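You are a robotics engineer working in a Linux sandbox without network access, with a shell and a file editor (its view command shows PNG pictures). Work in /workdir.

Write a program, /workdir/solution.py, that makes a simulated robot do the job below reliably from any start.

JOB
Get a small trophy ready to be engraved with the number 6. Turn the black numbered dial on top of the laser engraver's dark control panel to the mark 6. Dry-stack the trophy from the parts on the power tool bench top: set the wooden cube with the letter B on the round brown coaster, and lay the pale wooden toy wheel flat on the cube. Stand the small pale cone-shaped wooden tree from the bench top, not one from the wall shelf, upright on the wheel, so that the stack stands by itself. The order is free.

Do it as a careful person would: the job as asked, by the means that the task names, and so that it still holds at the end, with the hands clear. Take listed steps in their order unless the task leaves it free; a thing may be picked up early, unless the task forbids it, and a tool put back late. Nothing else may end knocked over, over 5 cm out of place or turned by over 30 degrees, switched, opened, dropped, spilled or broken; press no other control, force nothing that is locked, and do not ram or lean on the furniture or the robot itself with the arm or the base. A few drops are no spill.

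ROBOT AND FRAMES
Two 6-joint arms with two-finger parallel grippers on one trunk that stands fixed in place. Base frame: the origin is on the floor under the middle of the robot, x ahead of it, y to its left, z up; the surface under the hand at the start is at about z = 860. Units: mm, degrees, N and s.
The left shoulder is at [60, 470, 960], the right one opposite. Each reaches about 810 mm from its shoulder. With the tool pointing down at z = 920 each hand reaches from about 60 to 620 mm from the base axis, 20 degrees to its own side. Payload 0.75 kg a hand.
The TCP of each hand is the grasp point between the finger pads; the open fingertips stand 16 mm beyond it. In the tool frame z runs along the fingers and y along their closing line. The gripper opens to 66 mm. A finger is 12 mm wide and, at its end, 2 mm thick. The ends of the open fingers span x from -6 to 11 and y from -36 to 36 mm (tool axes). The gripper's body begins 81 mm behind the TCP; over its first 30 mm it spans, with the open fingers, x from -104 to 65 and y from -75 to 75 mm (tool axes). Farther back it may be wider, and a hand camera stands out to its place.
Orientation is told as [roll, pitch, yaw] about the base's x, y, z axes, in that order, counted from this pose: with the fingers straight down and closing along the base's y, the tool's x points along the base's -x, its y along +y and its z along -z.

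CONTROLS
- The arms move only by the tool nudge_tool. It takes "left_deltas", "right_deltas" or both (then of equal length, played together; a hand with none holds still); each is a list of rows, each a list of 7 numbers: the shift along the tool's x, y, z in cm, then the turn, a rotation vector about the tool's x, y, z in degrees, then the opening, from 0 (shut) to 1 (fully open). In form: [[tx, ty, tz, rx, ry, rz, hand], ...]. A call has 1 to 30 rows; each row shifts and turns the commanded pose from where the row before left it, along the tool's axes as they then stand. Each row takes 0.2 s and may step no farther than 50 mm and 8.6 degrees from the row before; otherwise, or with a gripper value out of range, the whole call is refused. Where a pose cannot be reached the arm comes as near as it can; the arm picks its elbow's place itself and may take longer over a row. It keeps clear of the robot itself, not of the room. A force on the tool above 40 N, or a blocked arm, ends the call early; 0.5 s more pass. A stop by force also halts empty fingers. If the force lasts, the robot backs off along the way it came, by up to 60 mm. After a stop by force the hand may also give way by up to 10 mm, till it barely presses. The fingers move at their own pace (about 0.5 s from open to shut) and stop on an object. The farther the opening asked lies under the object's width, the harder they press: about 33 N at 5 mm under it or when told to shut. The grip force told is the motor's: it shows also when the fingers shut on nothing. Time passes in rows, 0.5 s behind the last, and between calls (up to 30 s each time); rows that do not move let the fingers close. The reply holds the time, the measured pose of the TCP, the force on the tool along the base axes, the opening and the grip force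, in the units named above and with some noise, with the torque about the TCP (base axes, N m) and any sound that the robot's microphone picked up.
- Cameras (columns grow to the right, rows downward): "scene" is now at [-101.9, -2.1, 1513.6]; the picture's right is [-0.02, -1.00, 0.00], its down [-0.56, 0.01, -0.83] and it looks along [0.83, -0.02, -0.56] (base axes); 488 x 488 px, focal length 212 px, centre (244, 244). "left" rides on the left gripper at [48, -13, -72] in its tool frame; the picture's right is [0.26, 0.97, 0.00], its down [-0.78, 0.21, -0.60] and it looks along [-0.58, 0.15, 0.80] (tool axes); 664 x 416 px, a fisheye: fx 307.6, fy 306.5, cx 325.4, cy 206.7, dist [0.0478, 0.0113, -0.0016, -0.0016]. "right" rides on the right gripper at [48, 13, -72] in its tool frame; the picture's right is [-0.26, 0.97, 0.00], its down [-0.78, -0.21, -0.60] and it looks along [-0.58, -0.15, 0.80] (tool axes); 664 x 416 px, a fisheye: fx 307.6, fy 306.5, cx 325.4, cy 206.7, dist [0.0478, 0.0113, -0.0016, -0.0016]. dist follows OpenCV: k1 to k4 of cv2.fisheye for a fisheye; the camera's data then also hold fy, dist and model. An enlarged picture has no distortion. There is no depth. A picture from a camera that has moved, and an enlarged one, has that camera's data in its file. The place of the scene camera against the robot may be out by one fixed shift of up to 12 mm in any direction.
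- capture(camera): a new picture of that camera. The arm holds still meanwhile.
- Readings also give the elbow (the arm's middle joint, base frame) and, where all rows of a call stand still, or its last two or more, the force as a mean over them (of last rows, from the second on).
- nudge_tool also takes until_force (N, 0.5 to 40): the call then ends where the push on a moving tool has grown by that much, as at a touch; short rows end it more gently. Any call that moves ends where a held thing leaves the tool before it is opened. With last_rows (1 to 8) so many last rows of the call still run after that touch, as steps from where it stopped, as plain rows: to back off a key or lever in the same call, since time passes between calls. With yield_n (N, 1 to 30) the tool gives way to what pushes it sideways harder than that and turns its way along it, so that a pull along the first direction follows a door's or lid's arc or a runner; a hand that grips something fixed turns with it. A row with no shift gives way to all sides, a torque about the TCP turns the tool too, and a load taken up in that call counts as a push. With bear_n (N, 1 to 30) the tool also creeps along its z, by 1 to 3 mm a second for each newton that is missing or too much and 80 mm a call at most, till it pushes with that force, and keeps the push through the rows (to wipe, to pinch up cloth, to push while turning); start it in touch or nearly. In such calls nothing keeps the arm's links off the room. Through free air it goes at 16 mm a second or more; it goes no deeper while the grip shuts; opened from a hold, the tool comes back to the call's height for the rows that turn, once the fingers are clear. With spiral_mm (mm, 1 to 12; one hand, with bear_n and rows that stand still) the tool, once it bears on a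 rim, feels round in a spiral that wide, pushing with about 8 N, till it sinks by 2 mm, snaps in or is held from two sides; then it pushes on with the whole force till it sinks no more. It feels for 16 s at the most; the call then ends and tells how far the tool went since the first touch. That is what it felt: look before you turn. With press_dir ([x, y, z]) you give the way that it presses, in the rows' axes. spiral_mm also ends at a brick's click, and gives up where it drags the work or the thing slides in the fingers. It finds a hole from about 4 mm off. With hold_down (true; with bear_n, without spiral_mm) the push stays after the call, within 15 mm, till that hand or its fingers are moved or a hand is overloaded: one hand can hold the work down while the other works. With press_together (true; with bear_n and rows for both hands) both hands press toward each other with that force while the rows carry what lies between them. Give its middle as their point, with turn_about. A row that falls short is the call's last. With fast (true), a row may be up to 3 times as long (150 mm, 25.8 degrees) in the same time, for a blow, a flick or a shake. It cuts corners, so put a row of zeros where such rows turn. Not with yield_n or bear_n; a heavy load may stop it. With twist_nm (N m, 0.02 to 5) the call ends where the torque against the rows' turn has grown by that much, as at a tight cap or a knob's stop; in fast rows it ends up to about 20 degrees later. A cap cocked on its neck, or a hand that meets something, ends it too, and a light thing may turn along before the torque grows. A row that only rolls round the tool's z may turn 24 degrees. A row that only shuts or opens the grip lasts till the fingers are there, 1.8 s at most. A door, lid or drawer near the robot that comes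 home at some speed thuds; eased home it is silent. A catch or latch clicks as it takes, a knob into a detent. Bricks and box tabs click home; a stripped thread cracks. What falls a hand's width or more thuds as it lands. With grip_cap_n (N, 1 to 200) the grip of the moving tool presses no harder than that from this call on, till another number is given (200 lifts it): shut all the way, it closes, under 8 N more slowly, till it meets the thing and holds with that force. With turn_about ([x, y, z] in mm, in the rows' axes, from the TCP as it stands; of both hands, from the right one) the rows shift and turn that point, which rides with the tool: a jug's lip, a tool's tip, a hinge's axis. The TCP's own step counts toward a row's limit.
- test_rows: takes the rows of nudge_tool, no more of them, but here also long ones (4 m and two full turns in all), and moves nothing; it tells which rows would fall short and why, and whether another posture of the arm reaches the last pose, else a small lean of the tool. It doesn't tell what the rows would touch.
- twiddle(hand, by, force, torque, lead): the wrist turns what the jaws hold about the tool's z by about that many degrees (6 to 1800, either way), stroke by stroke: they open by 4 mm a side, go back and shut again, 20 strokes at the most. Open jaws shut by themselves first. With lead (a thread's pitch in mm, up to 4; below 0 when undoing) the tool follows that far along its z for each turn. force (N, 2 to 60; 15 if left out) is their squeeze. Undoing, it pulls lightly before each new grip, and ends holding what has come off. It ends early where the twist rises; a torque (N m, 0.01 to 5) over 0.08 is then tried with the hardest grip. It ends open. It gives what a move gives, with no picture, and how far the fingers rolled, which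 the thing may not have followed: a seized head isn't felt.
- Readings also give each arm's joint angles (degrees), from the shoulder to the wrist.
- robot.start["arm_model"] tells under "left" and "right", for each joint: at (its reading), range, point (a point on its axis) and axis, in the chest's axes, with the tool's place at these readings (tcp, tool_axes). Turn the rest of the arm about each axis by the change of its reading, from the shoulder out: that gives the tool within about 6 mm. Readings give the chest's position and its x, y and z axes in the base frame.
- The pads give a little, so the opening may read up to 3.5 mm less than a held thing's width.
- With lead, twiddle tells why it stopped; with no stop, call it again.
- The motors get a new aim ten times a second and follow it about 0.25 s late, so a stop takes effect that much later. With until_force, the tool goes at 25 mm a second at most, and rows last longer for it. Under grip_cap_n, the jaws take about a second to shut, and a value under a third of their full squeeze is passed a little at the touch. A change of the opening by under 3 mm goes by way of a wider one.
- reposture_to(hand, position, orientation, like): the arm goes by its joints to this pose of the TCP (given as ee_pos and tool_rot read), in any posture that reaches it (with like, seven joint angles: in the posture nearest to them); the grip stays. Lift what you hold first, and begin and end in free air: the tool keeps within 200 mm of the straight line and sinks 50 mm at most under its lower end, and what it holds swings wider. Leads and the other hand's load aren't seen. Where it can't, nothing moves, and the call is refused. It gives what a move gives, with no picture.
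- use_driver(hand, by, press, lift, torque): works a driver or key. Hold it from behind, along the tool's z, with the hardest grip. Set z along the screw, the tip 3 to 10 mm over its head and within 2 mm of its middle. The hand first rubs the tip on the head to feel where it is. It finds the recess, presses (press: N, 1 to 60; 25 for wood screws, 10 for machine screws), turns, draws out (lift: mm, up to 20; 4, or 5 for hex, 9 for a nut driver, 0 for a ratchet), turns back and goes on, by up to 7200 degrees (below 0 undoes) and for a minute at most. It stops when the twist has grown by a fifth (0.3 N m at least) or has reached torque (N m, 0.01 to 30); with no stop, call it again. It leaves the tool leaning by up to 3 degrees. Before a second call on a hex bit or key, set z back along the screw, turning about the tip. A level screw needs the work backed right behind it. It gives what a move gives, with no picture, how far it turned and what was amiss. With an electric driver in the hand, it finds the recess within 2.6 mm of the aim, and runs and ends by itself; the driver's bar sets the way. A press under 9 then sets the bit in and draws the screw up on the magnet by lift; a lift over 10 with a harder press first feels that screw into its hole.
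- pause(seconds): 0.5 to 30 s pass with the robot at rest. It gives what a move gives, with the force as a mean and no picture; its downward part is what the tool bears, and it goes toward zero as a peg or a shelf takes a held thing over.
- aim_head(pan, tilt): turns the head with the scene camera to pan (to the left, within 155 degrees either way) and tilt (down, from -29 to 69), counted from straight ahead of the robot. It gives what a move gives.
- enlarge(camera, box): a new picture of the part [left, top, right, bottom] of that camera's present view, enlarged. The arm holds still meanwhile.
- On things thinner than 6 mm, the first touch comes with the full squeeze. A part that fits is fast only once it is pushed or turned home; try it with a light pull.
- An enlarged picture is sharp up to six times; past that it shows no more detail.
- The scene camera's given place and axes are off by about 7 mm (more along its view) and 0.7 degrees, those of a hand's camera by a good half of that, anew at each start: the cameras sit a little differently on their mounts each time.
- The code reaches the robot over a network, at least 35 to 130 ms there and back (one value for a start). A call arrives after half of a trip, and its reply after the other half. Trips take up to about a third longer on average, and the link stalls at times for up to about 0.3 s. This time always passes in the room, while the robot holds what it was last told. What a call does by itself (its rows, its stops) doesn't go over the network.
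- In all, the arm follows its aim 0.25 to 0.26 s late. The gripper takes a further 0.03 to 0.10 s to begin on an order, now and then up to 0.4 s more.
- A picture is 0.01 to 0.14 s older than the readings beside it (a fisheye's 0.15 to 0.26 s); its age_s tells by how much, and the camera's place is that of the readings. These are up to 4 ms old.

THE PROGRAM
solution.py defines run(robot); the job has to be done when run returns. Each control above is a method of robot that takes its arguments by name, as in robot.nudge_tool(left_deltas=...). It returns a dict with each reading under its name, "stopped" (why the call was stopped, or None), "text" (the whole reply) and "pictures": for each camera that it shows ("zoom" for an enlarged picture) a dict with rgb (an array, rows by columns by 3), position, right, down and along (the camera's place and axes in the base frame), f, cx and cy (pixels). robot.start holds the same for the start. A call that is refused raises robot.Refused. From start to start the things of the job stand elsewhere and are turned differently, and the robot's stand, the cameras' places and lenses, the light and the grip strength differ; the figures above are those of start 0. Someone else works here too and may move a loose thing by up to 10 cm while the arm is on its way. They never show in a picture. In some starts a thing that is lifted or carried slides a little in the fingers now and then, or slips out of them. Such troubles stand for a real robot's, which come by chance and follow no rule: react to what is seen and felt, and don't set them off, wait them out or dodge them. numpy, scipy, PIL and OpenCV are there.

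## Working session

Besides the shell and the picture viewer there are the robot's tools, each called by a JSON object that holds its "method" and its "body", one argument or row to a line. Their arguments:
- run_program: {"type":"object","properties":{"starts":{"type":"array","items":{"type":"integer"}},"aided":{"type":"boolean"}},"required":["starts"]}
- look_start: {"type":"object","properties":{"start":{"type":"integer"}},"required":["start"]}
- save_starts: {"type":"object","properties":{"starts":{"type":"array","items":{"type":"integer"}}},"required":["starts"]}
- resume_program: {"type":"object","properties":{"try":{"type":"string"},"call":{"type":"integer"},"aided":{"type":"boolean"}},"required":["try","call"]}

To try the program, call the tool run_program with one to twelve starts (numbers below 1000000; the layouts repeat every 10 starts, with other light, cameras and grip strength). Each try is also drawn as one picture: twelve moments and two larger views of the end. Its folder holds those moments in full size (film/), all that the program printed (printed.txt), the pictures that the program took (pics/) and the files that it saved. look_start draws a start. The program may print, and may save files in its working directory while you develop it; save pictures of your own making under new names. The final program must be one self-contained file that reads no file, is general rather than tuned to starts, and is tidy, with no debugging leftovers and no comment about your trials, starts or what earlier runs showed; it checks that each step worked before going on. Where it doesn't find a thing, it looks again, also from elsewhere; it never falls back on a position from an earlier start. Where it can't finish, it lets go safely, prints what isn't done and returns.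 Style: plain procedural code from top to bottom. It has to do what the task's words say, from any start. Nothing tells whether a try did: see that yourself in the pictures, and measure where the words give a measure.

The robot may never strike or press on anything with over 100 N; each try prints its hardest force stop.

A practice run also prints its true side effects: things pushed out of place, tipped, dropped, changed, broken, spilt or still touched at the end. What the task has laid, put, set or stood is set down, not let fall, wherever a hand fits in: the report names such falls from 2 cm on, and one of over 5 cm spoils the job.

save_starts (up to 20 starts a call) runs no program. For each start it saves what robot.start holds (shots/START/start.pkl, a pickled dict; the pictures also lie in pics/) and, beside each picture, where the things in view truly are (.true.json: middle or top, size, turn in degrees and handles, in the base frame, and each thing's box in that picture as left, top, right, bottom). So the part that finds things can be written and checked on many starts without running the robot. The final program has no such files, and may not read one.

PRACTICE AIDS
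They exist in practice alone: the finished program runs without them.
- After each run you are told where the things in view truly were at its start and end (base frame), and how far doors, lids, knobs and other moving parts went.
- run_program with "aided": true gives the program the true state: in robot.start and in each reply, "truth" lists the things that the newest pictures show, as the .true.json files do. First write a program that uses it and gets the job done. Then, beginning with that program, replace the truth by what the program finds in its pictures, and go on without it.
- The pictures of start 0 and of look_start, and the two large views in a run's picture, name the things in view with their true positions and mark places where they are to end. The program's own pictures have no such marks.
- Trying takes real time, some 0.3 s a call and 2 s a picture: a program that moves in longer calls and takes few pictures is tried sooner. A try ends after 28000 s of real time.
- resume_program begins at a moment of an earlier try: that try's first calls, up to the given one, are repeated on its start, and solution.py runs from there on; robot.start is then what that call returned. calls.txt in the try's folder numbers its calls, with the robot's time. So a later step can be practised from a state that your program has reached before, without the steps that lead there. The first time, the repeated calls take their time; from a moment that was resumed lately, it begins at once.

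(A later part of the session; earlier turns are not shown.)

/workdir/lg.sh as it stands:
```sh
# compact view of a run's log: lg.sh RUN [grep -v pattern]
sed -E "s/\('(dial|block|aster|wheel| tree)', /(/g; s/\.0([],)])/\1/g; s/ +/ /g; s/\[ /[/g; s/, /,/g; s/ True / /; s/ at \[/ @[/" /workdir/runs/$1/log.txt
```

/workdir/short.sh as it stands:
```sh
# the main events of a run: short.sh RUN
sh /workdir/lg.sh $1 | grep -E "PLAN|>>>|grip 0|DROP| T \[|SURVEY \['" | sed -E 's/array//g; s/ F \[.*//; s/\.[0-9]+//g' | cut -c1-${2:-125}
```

{"method": "run_program", "body": {
  "starts": [80,81,82,83,84,85]
}}

```text
start 80: the program ran to its end; ended at 298 s after 151 calls; force stops 0; side effects: none; picture: runs/028_start80/film.png
truly, at the start (base frame, mm): laser engraver numeral dial middle [560.0, 130.0, 1064.0], turned to 90.0 degrees (shut 0.0, open 270.0); letter block middle [371.0, 67.0, 880.0], turned -112.0 degrees; coaster middle [451.0, -79.0, 867.0], turned -107.0 degrees; toy wheel middle [350.0, -100.0, 867.0], turned 90.0 degrees; turned tree middle [380.0, -220.0, 911.0], turned 90.0 degrees; laser engraver lid middle [546.0, 400.0, 1041.0], turned to -0.0 degrees (shut 0.0, open 92.0); battery pack release button middle [385.0, -395.0, 882.0], turned to -0.0 degrees (shut 0.0, open 12.0); battery pack middle [440.0, -400.0, 886.0], turned -95.0 degrees; battery pack middle [468.0, -580.0, 897.0], turned -139.0 degrees; laser engraver start button middle [450.0, 150.0, 1054.0], slid to -0.0 (shut 0.0, open 4.0); laser engraver mode dial middle [386.0, 130.0, 960.0], turned to -0.0 degrees (shut 0.0, open 90.0); laser engraver stop button middle [450.0, 110.0, 1054.0], slid to -0.0 (shut 0.0, open 4.0); cordless drill middle [580.0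, -610.0, 897.0], turned -83.0 degrees; cordless drill trigger middle [588.0, -613.0, 897.0], slid to -0.0 (shut 0.0, open 8.0)
truly, at the end (base frame, mm): laser engraver numeral dial middle [560.0, 130.0, 1064.0], turned to 179.5 degrees (shut 0.0, open 270.0); letter block middle [453.0, -77.0, 894.0], turned -165.0 degrees; coaster middle [451.0, -79.0, 867.0], turned -107.0 degrees; toy wheel middle [452.0, -77.0, 921.0], turned 62.0 degrees; turned tree middle [451.0, -81.0, 979.0], turned 98.0 degrees; laser engraver lid middle [546.0, 400.0, 1041.0], turned to -0.0 degrees (shut 0.0, open 92.0); battery pack release button middle [385.0, -395.0, 882.0], turned to -0.0 degrees (shut 0.0, open 12.0); battery pack middle [440.0, -400.0, 886.0], turned -95.0 degrees; battery pack middle [468.0, -580.0, 897.0], turned -139.0 degrees; laser engraver start button middle [450.0, 150.0, 1054.0], slid to -0.0 (shut 0.0, open 4.0); laser engraver mode dial middle [386.0, 130.0, 960.0], turned to -0.0 degrees (shut 0.0, open 90.0); laser engraver stop button middle [450.0, 110.0, 1054.0], slid to -0.0 (shut 0.0, open 4.0); cordless drill middle [580.0, -610.0, 897.0], turned -83.0 degrees; cordless drill trigger middle [588.0, -613.0, 897.0], slid to -0.0 (shut 0.0, open 8.0)
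truly, parts that move: laser engraver numeral dial turns from 0 (shut) to 270 (open) degrees: 90 at the start, 90 to 179.6 on the way, 179.5 at the end; laser engraver lid turns from 0 (shut) to 92 (open) degrees: -0 at the start, -0 to -0 on the way, -0 at the end; battery pack release button turns from 0 (shut) to 12 (open) degrees: -0 at the start, -0 to -0 on the way, -0 at the end; laser engraver start button slides from 0 (shut) to 4 (open) mm: -0 at the start, -0 to -0 on the way, -0 at the end; laser engraver mode dial turns from 0 (shut) to 90 (open) degrees: -0 at the start, -0 to -0 on the way, -0 at the end; laser engraver stop button slides from 0 (shut) to 4 (open) mm: -0 at the start, -0 to -0 on the way, -0 at the end; cordless drill trigger slides from 0 (shut) to 8 (open) mm: -0 at the start, -0 to -0 on the way, -0 at the end; power tool bench second upper drawer slides from 0 (shut) to 336 (open) mm: 0 at the start, 0 to 0 on the way, 0 at the end
The job is done.
calls 151 real 681

start 81: the program ran to its end; ended at 261 s after 127 calls; force stops 0; side effects: none; picture: runs/028_start81/film.png
truly, at the start (base frame, mm): laser engraver numeral dial middle [560.0, 180.0, 1064.0], turned to 90.0 degrees (shut 0.0, open 270.0); letter block middle [309.0, 55.0, 880.0], turned -25.0 degrees; coaster middle [458.0, -7.0, 867.0], turned -18.0 degrees; toy wheel middle [350.0, -50.0, 867.0], turned 90.0 degrees; turned tree middle [380.0, -170.0, 911.0], turned 90.0 degrees; laser engraver lid middle [546.0, 450.0, 1041.0], turned to -0.0 degrees (shut 0.0, open 92.0); battery pack release button middle [385.0, -345.0, 882.0], turned to -0.0 degrees (shut 0.0, open 12.0); battery pack middle [468.0, -530.0, 897.0], turned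 -139.0 degrees; laser engraver start button middle [450.0, 200.0, 1054.0], slid to -0.0 (shut 0.0, open 4.0); battery pack middle [440.0, -350.0, 886.0], turned -95.0 degrees; laser engraver stop button middle [450.0, 160.0, 1054.0], slid to -0.0 (shut 0.0, open 4.0); laser engraver mode dial middle [386.0, 180.0, 960.0], turned to -0.0 degrees (shut 0.0, open 90.0); cordless drill trigger middle [588.0, -563.0, 897.0], slid to -0.0 (shut 0.0, open 8.0); cordless drill middle [580.0, -560.0, 897.0], turned -83.0 degrees
truly, at the end (base frame, mm): laser engraver numeral dial middle [560.0, 180.0, 1064.0], turned to 181.0 degrees (shut 0.0, open 270.0); letter block middle [460.0, -4.0, 894.0], turned -41.0 degrees; coaster middle [459.0, -6.0, 867.0], turned -18.0 degrees; toy wheel middle [459.0, -3.0, 921.0], turned 80.0 degrees; turned tree middle [458.0, -5.0, 979.0], turned 94.0 degrees; laser engraver lid middle [546.0, 450.0, 1041.0], turned to -0.0 degrees (shut 0.0, open 92.0); battery pack release button middle [385.0, -345.0, 882.0], turned to -0.0 degrees (shut 0.0, open 12.0); battery pack middle [468.0, -530.0, 897.0], turned -139.0 degrees; laser engraver start button middle [450.0, 200.0, 1054.0], slid to -0.0 (shut 0.0, open 4.0); battery pack middle [440.0, -350.0, 886.0], turned -95.0 degrees; laser engraver stop button middle [450.0, 160.0, 1054.0], slid to -0.0 (shut 0.0, open 4.0); laser engraver mode dial middle [386.0, 180.0, 960.0], turned to -0.0 degrees (shut 0.0, open 90.0); cordless drill trigger middle [588.0, -563.0, 897.0], slid to -0.0 (shut 0.0, open 8.0); cordless drill middle [580.0, -560.0, 897.0], turned -83.0 degrees
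truly, parts that move: laser engraver numeral dial turns from 0 (shut) to 270 (open) degrees: 90 at the start, 90 to 181.1 on the way, 181 at the end; laser engraver lid turns from 0 (shut) to 92 (open) degrees: -0 at the start, -0 to -0 on the way, -0 at the end; battery pack release button turns from 0 (shut) to 12 (open) degrees: -0 at the start, -0 to -0 on the way, -0 at the end; laser engraver start button slides from 0 (shut) to 4 (open) mm: -0 at the start, -0 to -0 on the way, -0 at the end; laser engraver stop button slides from 0 (shut) to 4 (open) mm: -0 at the start, -0 to -0 on the way, -0 at the end; laser engraver mode dial turns from 0 (shut) to 90 (open) degrees: -0 at the start, -0 to -0 on the way, -0 at the end; cordless drill trigger slides from 0 (shut) to 8 (open) mm: -0 at the start, -0 to -0 on the way, -0 at the end; power tool bench second upper drawer slides from 0 (shut) to 336 (open) mm: 0 at the start, 0 to 0 on the way, 0 at the end
The job is done.
calls 127 real 609

start 82: the program ran to its end; ended at 375 s after 179 calls; force stops 0; side effects: none; picture: runs/028_start82/film.png
truly, at the start (base frame, mm): laser engraver numeral dial middle [660.0, 230.0, 1064.0], turned to 90.0 degrees (shut 0.0, open 270.0); letter block middle [546.0, 132.0, 880.0], turned -118.0 degrees; coaster middle [627.0, -125.0, 867.0], turned -100.0 degrees; toy wheel middle [450.0, 0.0, 867.0], turned 90.0 degrees; turned tree middle [480.0, -120.0, 911.0], turned 90.0 degrees; laser engraver mode dial middle [486.0, 230.0, 960.0], turned to -0.0 degrees (shut 0.0, open 90.0); laser engraver lid middle [646.0, 500.0, 1041.0], turned to -0.0 degrees (shut 0.0, open 92.0); battery pack middle [568.0, -480.0, 897.0], turned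 -139.0 degrees; laser engraver stop button middle [550.0, 210.0, 1054.0], slid to -0.0 (shut 0.0, open 4.0); battery pack middle [540.0, -300.0, 886.0], turned -95.0 degrees
truly, at the end (base frame, mm): laser engraver numeral dial middle [660.0, 230.0, 1064.0], turned to 179.6 degrees (shut 0.0, open 270.0); letter block middle [629.0, -122.0, 894.0], turned -135.0 degrees; coaster middle [627.0, -125.0, 867.0], turned -100.0 degrees; toy wheel middle [629.0, -124.0, 921.0], turned 100.0 degrees; turned tree middle [627.0, -123.0, 979.0], turned 76.0 degrees; laser engraver start button middle [550.0, 250.0, 1054.0], slid to -0.0 (shut 0.0, open 4.0); laser engraver mode dial middle [486.0, 230.0, 960.0], turned to -0.0 degrees (shut 0.0, open 90.0); battery pack middle [568.0, -480.0, 897.0], turned -139.0 degrees; laser engraver lid middle [646.0, 500.0, 1041.0], turned to -0.0 degrees (shut 0.0, open 92.0); battery pack middle [540.0, -300.0, 886.0], turned -95.0 degrees
truly, parts that move: laser engraver numeral dial turns from 0 (shut) to 270 (open) degrees: 90 at the start, 90 to 179.6 on the way, 179.6 at the end; laser engraver mode dial turns from 0 (shut) to 90 (open) degrees: -0 at the start, -0 to -0 on the way, -0 at the end; laser engraver lid turns from 0 (shut) to 92 (open) degrees: -0 at the start, -0 to -0 on the way, -0 at the end; laser engraver stop button slides from 0 (shut) to 4 (open) mm: -0 at the start, -0 to -0 on the way, -0 at the end; battery pack release button turns from 0 (shut) to 12 (open) degrees: -0 at the start, -0 to -0 on the way, -0 at the end; laser engraver start button slides from 0 (shut) to 4 (open) mm: -0 at the start, -0 to -0 on the way, -0 at the end; power tool bench second upper drawer slides from 0 (shut)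 to 336 (open) mm: 0 at the start, 0 to 0 on the way, 0 at the end; power tool bench second centre drawer slides from 0 (shut) to 336 (open) mm: 0 at the start, 0 to 0 on the way, 0 at the end
The job is done.
calls 179 real 857

start 83: the program ran to its end; ended at 313 s after 154 calls; force stops 0; side effects: none; picture: runs/028_start83/film.png
truly, at the start (base frame, mm): laser engraver numeral dial middle [560.0, 130.0, 1064.0], turned to 90.0 degrees (shut 0.0, open 270.0); letter block middle [351.0, 130.0, 880.0], turned 132.0 degrees; coaster middle [526.0, -150.0, 867.0], turned 45.0 degrees; toy wheel middle [350.0, -100.0, 867.0], turned 90.0 degrees; turned tree middle [380.0, -220.0, 911.0], turned 90.0 degrees; laser engraver lid middle [546.0, 400.0, 1041.0], turned to -0.0 degrees (shut 0.0, open 92.0); battery pack release button middle [385.0, -395.0, 882.0], turned to -0.0 degrees (shut 0.0, open 12.0); battery pack middle [440.0, -400.0, 886.0], turned -95.0 degrees; battery pack middle [468.0, -580.0, 897.0], turned -139.0 degrees; laser engraver mode dial middle [386.0, 130.0, 960.0], turned to -0.0 degrees (shut 0.0, open 90.0); cordless drill middle [580.0, -610.0, 897.0], turned -83.0 degrees; cordless drill trigger middle [588.0, -613.0, 897.0], slid to -0.0 (shut 0.0, open 8.0)
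truly, at the end (base frame, mm): laser engraver numeral dial middle [560.0, 130.0, 1064.0], turned to 179.2 degrees (shut 0.0, open 270.0); letter block middle [526.0, -149.0, 894.0], turned 134.0 degrees; coaster middle [527.0, -150.0, 867.0], turned 45.0 degrees; toy wheel middle [527.0, -150.0, 921.0], turned 87.0 degrees; turned tree middle [524.0, -150.0, 979.0], turned 83.0 degrees; laser engraver lid middle [546.0, 400.0, 1041.0], turned to -0.0 degrees (shut 0.0, open 92.0); battery pack release button middle [385.0, -395.0, 882.0], turned to -0.0 degrees (shut 0.0, open 12.0); battery pack middle [440.0, -400.0, 886.0], turned -95.0 degrees; battery pack middle [468.0, -580.0, 897.0], turned -139.0 degrees; laser engraver mode dial middle [386.0, 130.0, 960.0], turned to -0.0 degrees (shut 0.0, open 90.0); cordless drill middle [580.0, -610.0, 897.0], turned -83.0 degrees; cordless drill trigger middle [588.0, -613.0, 897.0], slid to -0.0 (shut 0.0, open 8.0)
truly, parts that move: laser engraver numeral dial turns from 0 (shut) to 270 (open) degrees: 90 at the start, 90 to 179.4 on the way, 179.2 at the end; laser engraver lid turns from 0 (shut) to 92 (open) degrees: -0 at the start, -0 to -0 on the way, -0 at the end; battery pack release button turns from 0 (shut) to 12 (open) degrees: -0 at the start, -0 to -0 on the way, -0 at the end; laser engraver mode dial turns from 0 (shut) to 90 (open) degrees: -0 at the start, -0 to -0 on the way, -0 at the end; cordless drill trigger slides from 0 (shut) to 8 (open) mm: -0 at the start, -0 to -0 on the way, -0 at the end; laser engraver start button slides from 0 (shut) to 4 (open) mm: -0 at the start, -0 to -0 on the way, -0 at the end; laser engraver stop button slides from 0 (shut) to 4 (open) mm: -0 at the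 start, -0 to -0 on the way, -0 at the end; power tool bench second upper drawer slides from 0 (shut) to 336 (open) mm: 0 at the start, 0 to 0 on the way, 0 at the end
The job is done.
calls 154 real 751

start 84: the program ran to its end; ended at 300 s after 145 calls; force stops 0; side effects: none; picture: runs/028_start84/film.png
truly, at the start (base frame, mm): laser engraver numeral dial middle [560.0, 330.0, 1064.0], turned to 90.0 degrees (shut 0.0, open 270.0); letter block middle [338.0, 176.0, 880.0], turned 130.0 degrees; coaster middle [630.0, 153.0, 867.0], turned -180.0 degrees; toy wheel middle [350.0, 100.0, 867.0], turned 90.0 degrees; turned tree middle [380.0, -20.0, 911.0], turned 90.0 degrees; laser engraver start button middle [450.0, 350.0, 1054.0], slid to -0.0 (shut 0.0, open 4.0); laser engraver stop button middle [450.0, 310.0, 1054.0], slid to -0.0 (shut 0.0, open 4.0); laser engraver mode dial middle [386.0, 330.0, 960.0], turned to -0.0 degrees (shut 0.0, open 90.0); laser engraver lid middle [546.0, 600.0, 1041.0], turned to -0.0 degrees (shut 0.0, open 92.0); battery pack release button middle [473.0, -435.0, 897.0], turned to -0.0 degrees (shut 0.0, open 12.0); battery pack middle [468.0, -380.0, 897.0], turned -139.0 degrees; cordless drill trigger middle [588.0, -413.0, 897.0], slid to -0.0 (shut 0.0, open 8.0); battery pack release button middle [385.0, -195.0, 882.0], turned to -0.0 degrees (shut 0.0, open 12.0); battery pack middle [468.0, -730.0, 897.0], turned -167.0 degrees; cordless drill middle [580.0, -410.0, 897.0], turned -83.0 degrees; battery pack middle [440.0, -200.0, 886.0], turned -95.0 degrees
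truly, at the end (base frame, mm): laser engraver numeral dial middle [560.0, 330.0, 1064.0], turned to 179.0 degrees (shut 0.0, open 270.0); letter block middle [632.0, 155.0, 894.0], turned 80.0 degrees; coaster middle [631.0, 153.0, 867.0], turned 180.0 degrees; toy wheel middle [631.0, 156.0, 921.0], turned 126.0 degrees; turned tree middle [631.0, 156.0, 979.0], turned 128.0 degrees; laser engraver start button middle [450.0, 350.0, 1054.0], slid to -0.0 (shut 0.0, open 4.0); laser engraver stop button middle [450.0, 310.0, 1054.0], slid to -0.0 (shut 0.0, open 4.0); laser engraver mode dial middle [386.0, 330.0, 960.0], turned to -0.0 degrees (shut 0.0, open 90.0); laser engraver lid middle [546.0, 600.0, 1041.0], turned to -0.0 degrees (shut 0.0, open 92.0); battery pack release button middle [473.0, -435.0, 897.0], turned to -0.0 degrees (shut 0.0, open 12.0); battery pack middle [468.0, -380.0, 897.0], turned -139.0 degrees; cordless drill trigger middle [588.0, -413.0, 897.0], slid to -0.0 (shut 0.0, open 8.0); battery pack release button middle [385.0, -195.0, 882.0], turned to -0.0 degrees (shut 0.0, open 12.0); battery pack middle [468.0, -730.0, 897.0], turned -167.0 degrees; cordless drill middle [580.0, -410.0, 897.0], turned -83.0 degrees; battery pack middle [440.0, -200.0, 886.0], turned -95.0 degrees
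truly, parts that move: laser engraver numeral dial turns from 0 (shut) to 270 (open) degrees: 90 at the start, 90 to 179 on the way, 179 at the end; laser engraver start button slides from 0 (shut) to 4 (open) mm: -0 at the start, -0 to -0 on the way, -0 at the end; laser engraver stop button slides from 0 (shut) to 4 (open) mm: -0 at the start, -0 to -0 on the way, -0 at the end; laser engraver mode dial turns from 0 (shut) to 90 (open) degrees: -0 at the start, -0 to -0 on the way, -0 at the end; laser engraver lid turns from 0 (shut) to 92 (open) degrees: -0 at the start, -0 to -0 on the way, -0 at the end; battery pack release button turns from 0 (shut) to 12 (open) degrees: -0 at the start, -0 to -0 on the way, -0 at the end; cordless drill trigger slides from 0 (shut) to 8 (open) mm: -0 at the start, -0 to -0 on the way, -0 at the end; battery pack release button turns from 0 (shut) to 12 (open) degrees: -0 at the start, -0 to -0 on the way, -0 at the end
The cube is not where it was seen.
The job is done.
calls 145 real 688

start 85: the program ran to its end; ended at 293 s after 146 calls; force stops 0; side effects: none; picture: runs/028_start85/film.png
truly, at the start (base frame, mm): laser engraver numeral dial middle [610.0, 180.0, 1064.0], turned to 90.0 degrees (shut 0.0, open 270.0); letter block middle [373.0, 42.0, 880.0], turned -67.0 degrees; coaster middle [587.0, -51.0, 867.0], turned 155.0 degrees; toy wheel middle [400.0, -50.0, 867.0], turned 90.0 degrees; turned tree middle [430.0, -170.0, 911.0], turned 90.0 degrees; laser engraver lid middle [596.0, 450.0, 1041.0], turned to -0.0 degrees (shut 0.0, open 92.0); battery pack middle [518.0, -530.0, 897.0], turned -139.0 degrees; battery pack middle [490.0, -350.0, 886.0], turned -95.0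 degrees; laser engraver mode dial middle [436.0, 180.0, 960.0], turned to -0.0 degrees (shut 0.0, open 90.0); cordless drill trigger middle [638.0, -563.0, 897.0], slid to -0.0 (shut 0.0, open 8.0); cordless drill middle [630.0, -560.0, 897.0], turned -83.0 degrees
truly, at the end (base frame, mm): laser engraver numeral dial middle [610.0, 180.0, 1064.0], turned to 179.7 degrees (shut 0.0, open 270.0); letter block middle [589.0, -51.0, 894.0], turned -54.0 degrees; coaster middle [587.0, -51.0, 867.0], turned 155.0 degrees; toy wheel middle [588.0, -52.0, 921.0], turned 97.0 degrees; turned tree middle [590.0, -55.0, 979.0], turned 115.0 degrees; laser engraver lid middle [596.0, 450.0, 1041.0], turned to -0.0 degrees (shut 0.0, open 92.0); battery pack middle [518.0, -530.0, 897.0], turned -139.0 degrees; battery pack middle [490.0, -350.0, 886.0], turned -95.0 degrees; laser engraver mode dial middle [436.0, 180.0, 960.0], turned to -0.0 degrees (shut 0.0, open 90.0); cordless drill trigger middle [638.0, -563.0, 897.0], slid to -0.0 (shut 0.0, open 8.0); cordless drill middle [630.0, -560.0, 897.0], turned -83.0 degrees
truly, parts that move: laser engraver numeral dial turns from 0 (shut) to 270 (open) degrees: 90 at the start, 90 to 179.7 on the way, 179.7 at the end; laser engraver lid turns from 0 (shut) to 92 (open) degrees: -0 at the start, -0 to -0 on the way, -0 at the end; laser engraver mode dial turns from 0 (shut) to 90 (open) degrees: -0 at the start, -0 to -0 on the way, -0 at the end; cordless drill trigger slides from 0 (shut) to 8 (open) mm: -0 at the start, -0 to -0 on the way, -0 at the end; battery pack release button turns from 0 (shut) to 12 (open) degrees: -0 at the start, -0 to -0 on the way, -0 at the end; laser engraver start button slides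 from 0 (shut) to 4 (open) mm: -0 at the start, -0 to -0 on the way, -0 at the end; laser engraver stop button slides from 0 (shut) to 4 (open) mm: -0 at the start, -0 to -0 on the way, -0 at the end; power tool bench second upper drawer slides from 0 (shut) to 336 (open) mm: 0 at the start, 0 to 0 on the way, 0 at the end
The job is done.
calls 146 real 667
```

```bash
cd /workdir; for s in 80 82 83 84 85; do echo == $s; sh short.sh 028_start$s 110 | grep -v " T \["; done
```

```text
== 80
[22 37s] grip 0 31 [556 111 1076]
[45 84s] grip 0 31 [557 112 1079. ]
[61 100s] PLAN cube right direct from [373 49 860. ] [0. 0. 1.]
[70 135s] grip 0 38 [369 43 893]
[93 167s] PLAN wheel right direct from [351 -117 860. ] [0. 0. 1.]
[102 199s] grip 0 46 [350 -118. 882]
[121 228s] PLAN tree right direct from [379 -238 860] [0. 0. 1.]
[130 258s] grip 0 47 [380 -236 896]
[151 291s] >>> The job is done.
== 82
[20 34s] grip 0 31 [651. 237. 1075]
[44 82s] grip 0 31 [652 238. 1081. ]
[60 99s] PLAN cube right (([414.,157.,860.]),([0.,0.,1.])) from [541 141 860. ] [0. 0. 1.]
[70 140s] grip 0 38 [535 133. 886]
[93 171s] PLAN cube right direct from [413 154 860. ] [0. 0. 1.]
[103 207s] grip 0 38 [408 150. 893]
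[123 238s] PLAN wheel right direct from [444 9 860. ] [0. 0. 1.]
[132 271s] grip 0 46 [441 8 879]
[152 303s] PLAN tree right direct from [474 -110 860. ] [0. 0. 1.]
[161 335s] grip 0 47 [472 -109 893]
[179 367s] >>> The job is done.
== 83
[21 36s] grip 0 31 [568. 132 1075]
[44 84s] grip 0 31 [570 133 1076]
[60 100s] PLAN cube right direct from [365 133 860. ] [0. 0. 1.]
[74 145s] grip 0 38 [360 128 894]
[96 178s] PLAN wheel right direct from [363 -96 860. ] [0. 0. 1.]
[105 211s] grip 0 46 [363 -98 881]
[125 242s] PLAN tree right direct from [393 -217 860] [0. 0. 1.]
[134 273s] grip 0 48 [394. -217 895]
[154 306s] >>> The job is done.
== 84
[22 37s] grip 0 31 [563 334 1078]
[39 58s] PLAN cube left direct from [341 184 860. ] [0. 0. 1.]
[43 81s] >>> The cube is not where it was seen.
[56 92s] PLAN cube left direct from [434 191 860. ] [0. 0. 1.]
[65 125s] grip 0 39 [431 191 894]
[86 155s] PLAN wheel left direct from [352 109 860. ] [0. 0. 1.]
[95 188s] grip 0 46 [351 110 879]
[116 223s] PLAN tree left direct from [381 -8 860] [-0. -0. 1.]
[125 256s] grip 0 46 [381 -10 895]
[145 293s] >>> The job is done.
== 85
[20 34s] grip 0 31 [608 177. 1079]
[43 81s] grip 0 31 [610 178 1076]
[59 97s] PLAN cube right direct from [374 42 860. ] [0. 0. 1.]
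[69 134s] grip 0 39 [369 41 893]
[90 165s] PLAN wheel right direct from [399 -49 860. ] [0. 0. 1.]
[99 195s] grip 0 46 [395 -52 880]
[119 226s] PLAN tree right direct from [428 -169 860. ] [0. 0. 1.]
[128 257s] grip 0 45 [428 -170 896]
[146 286s] >>> The job is done.
```

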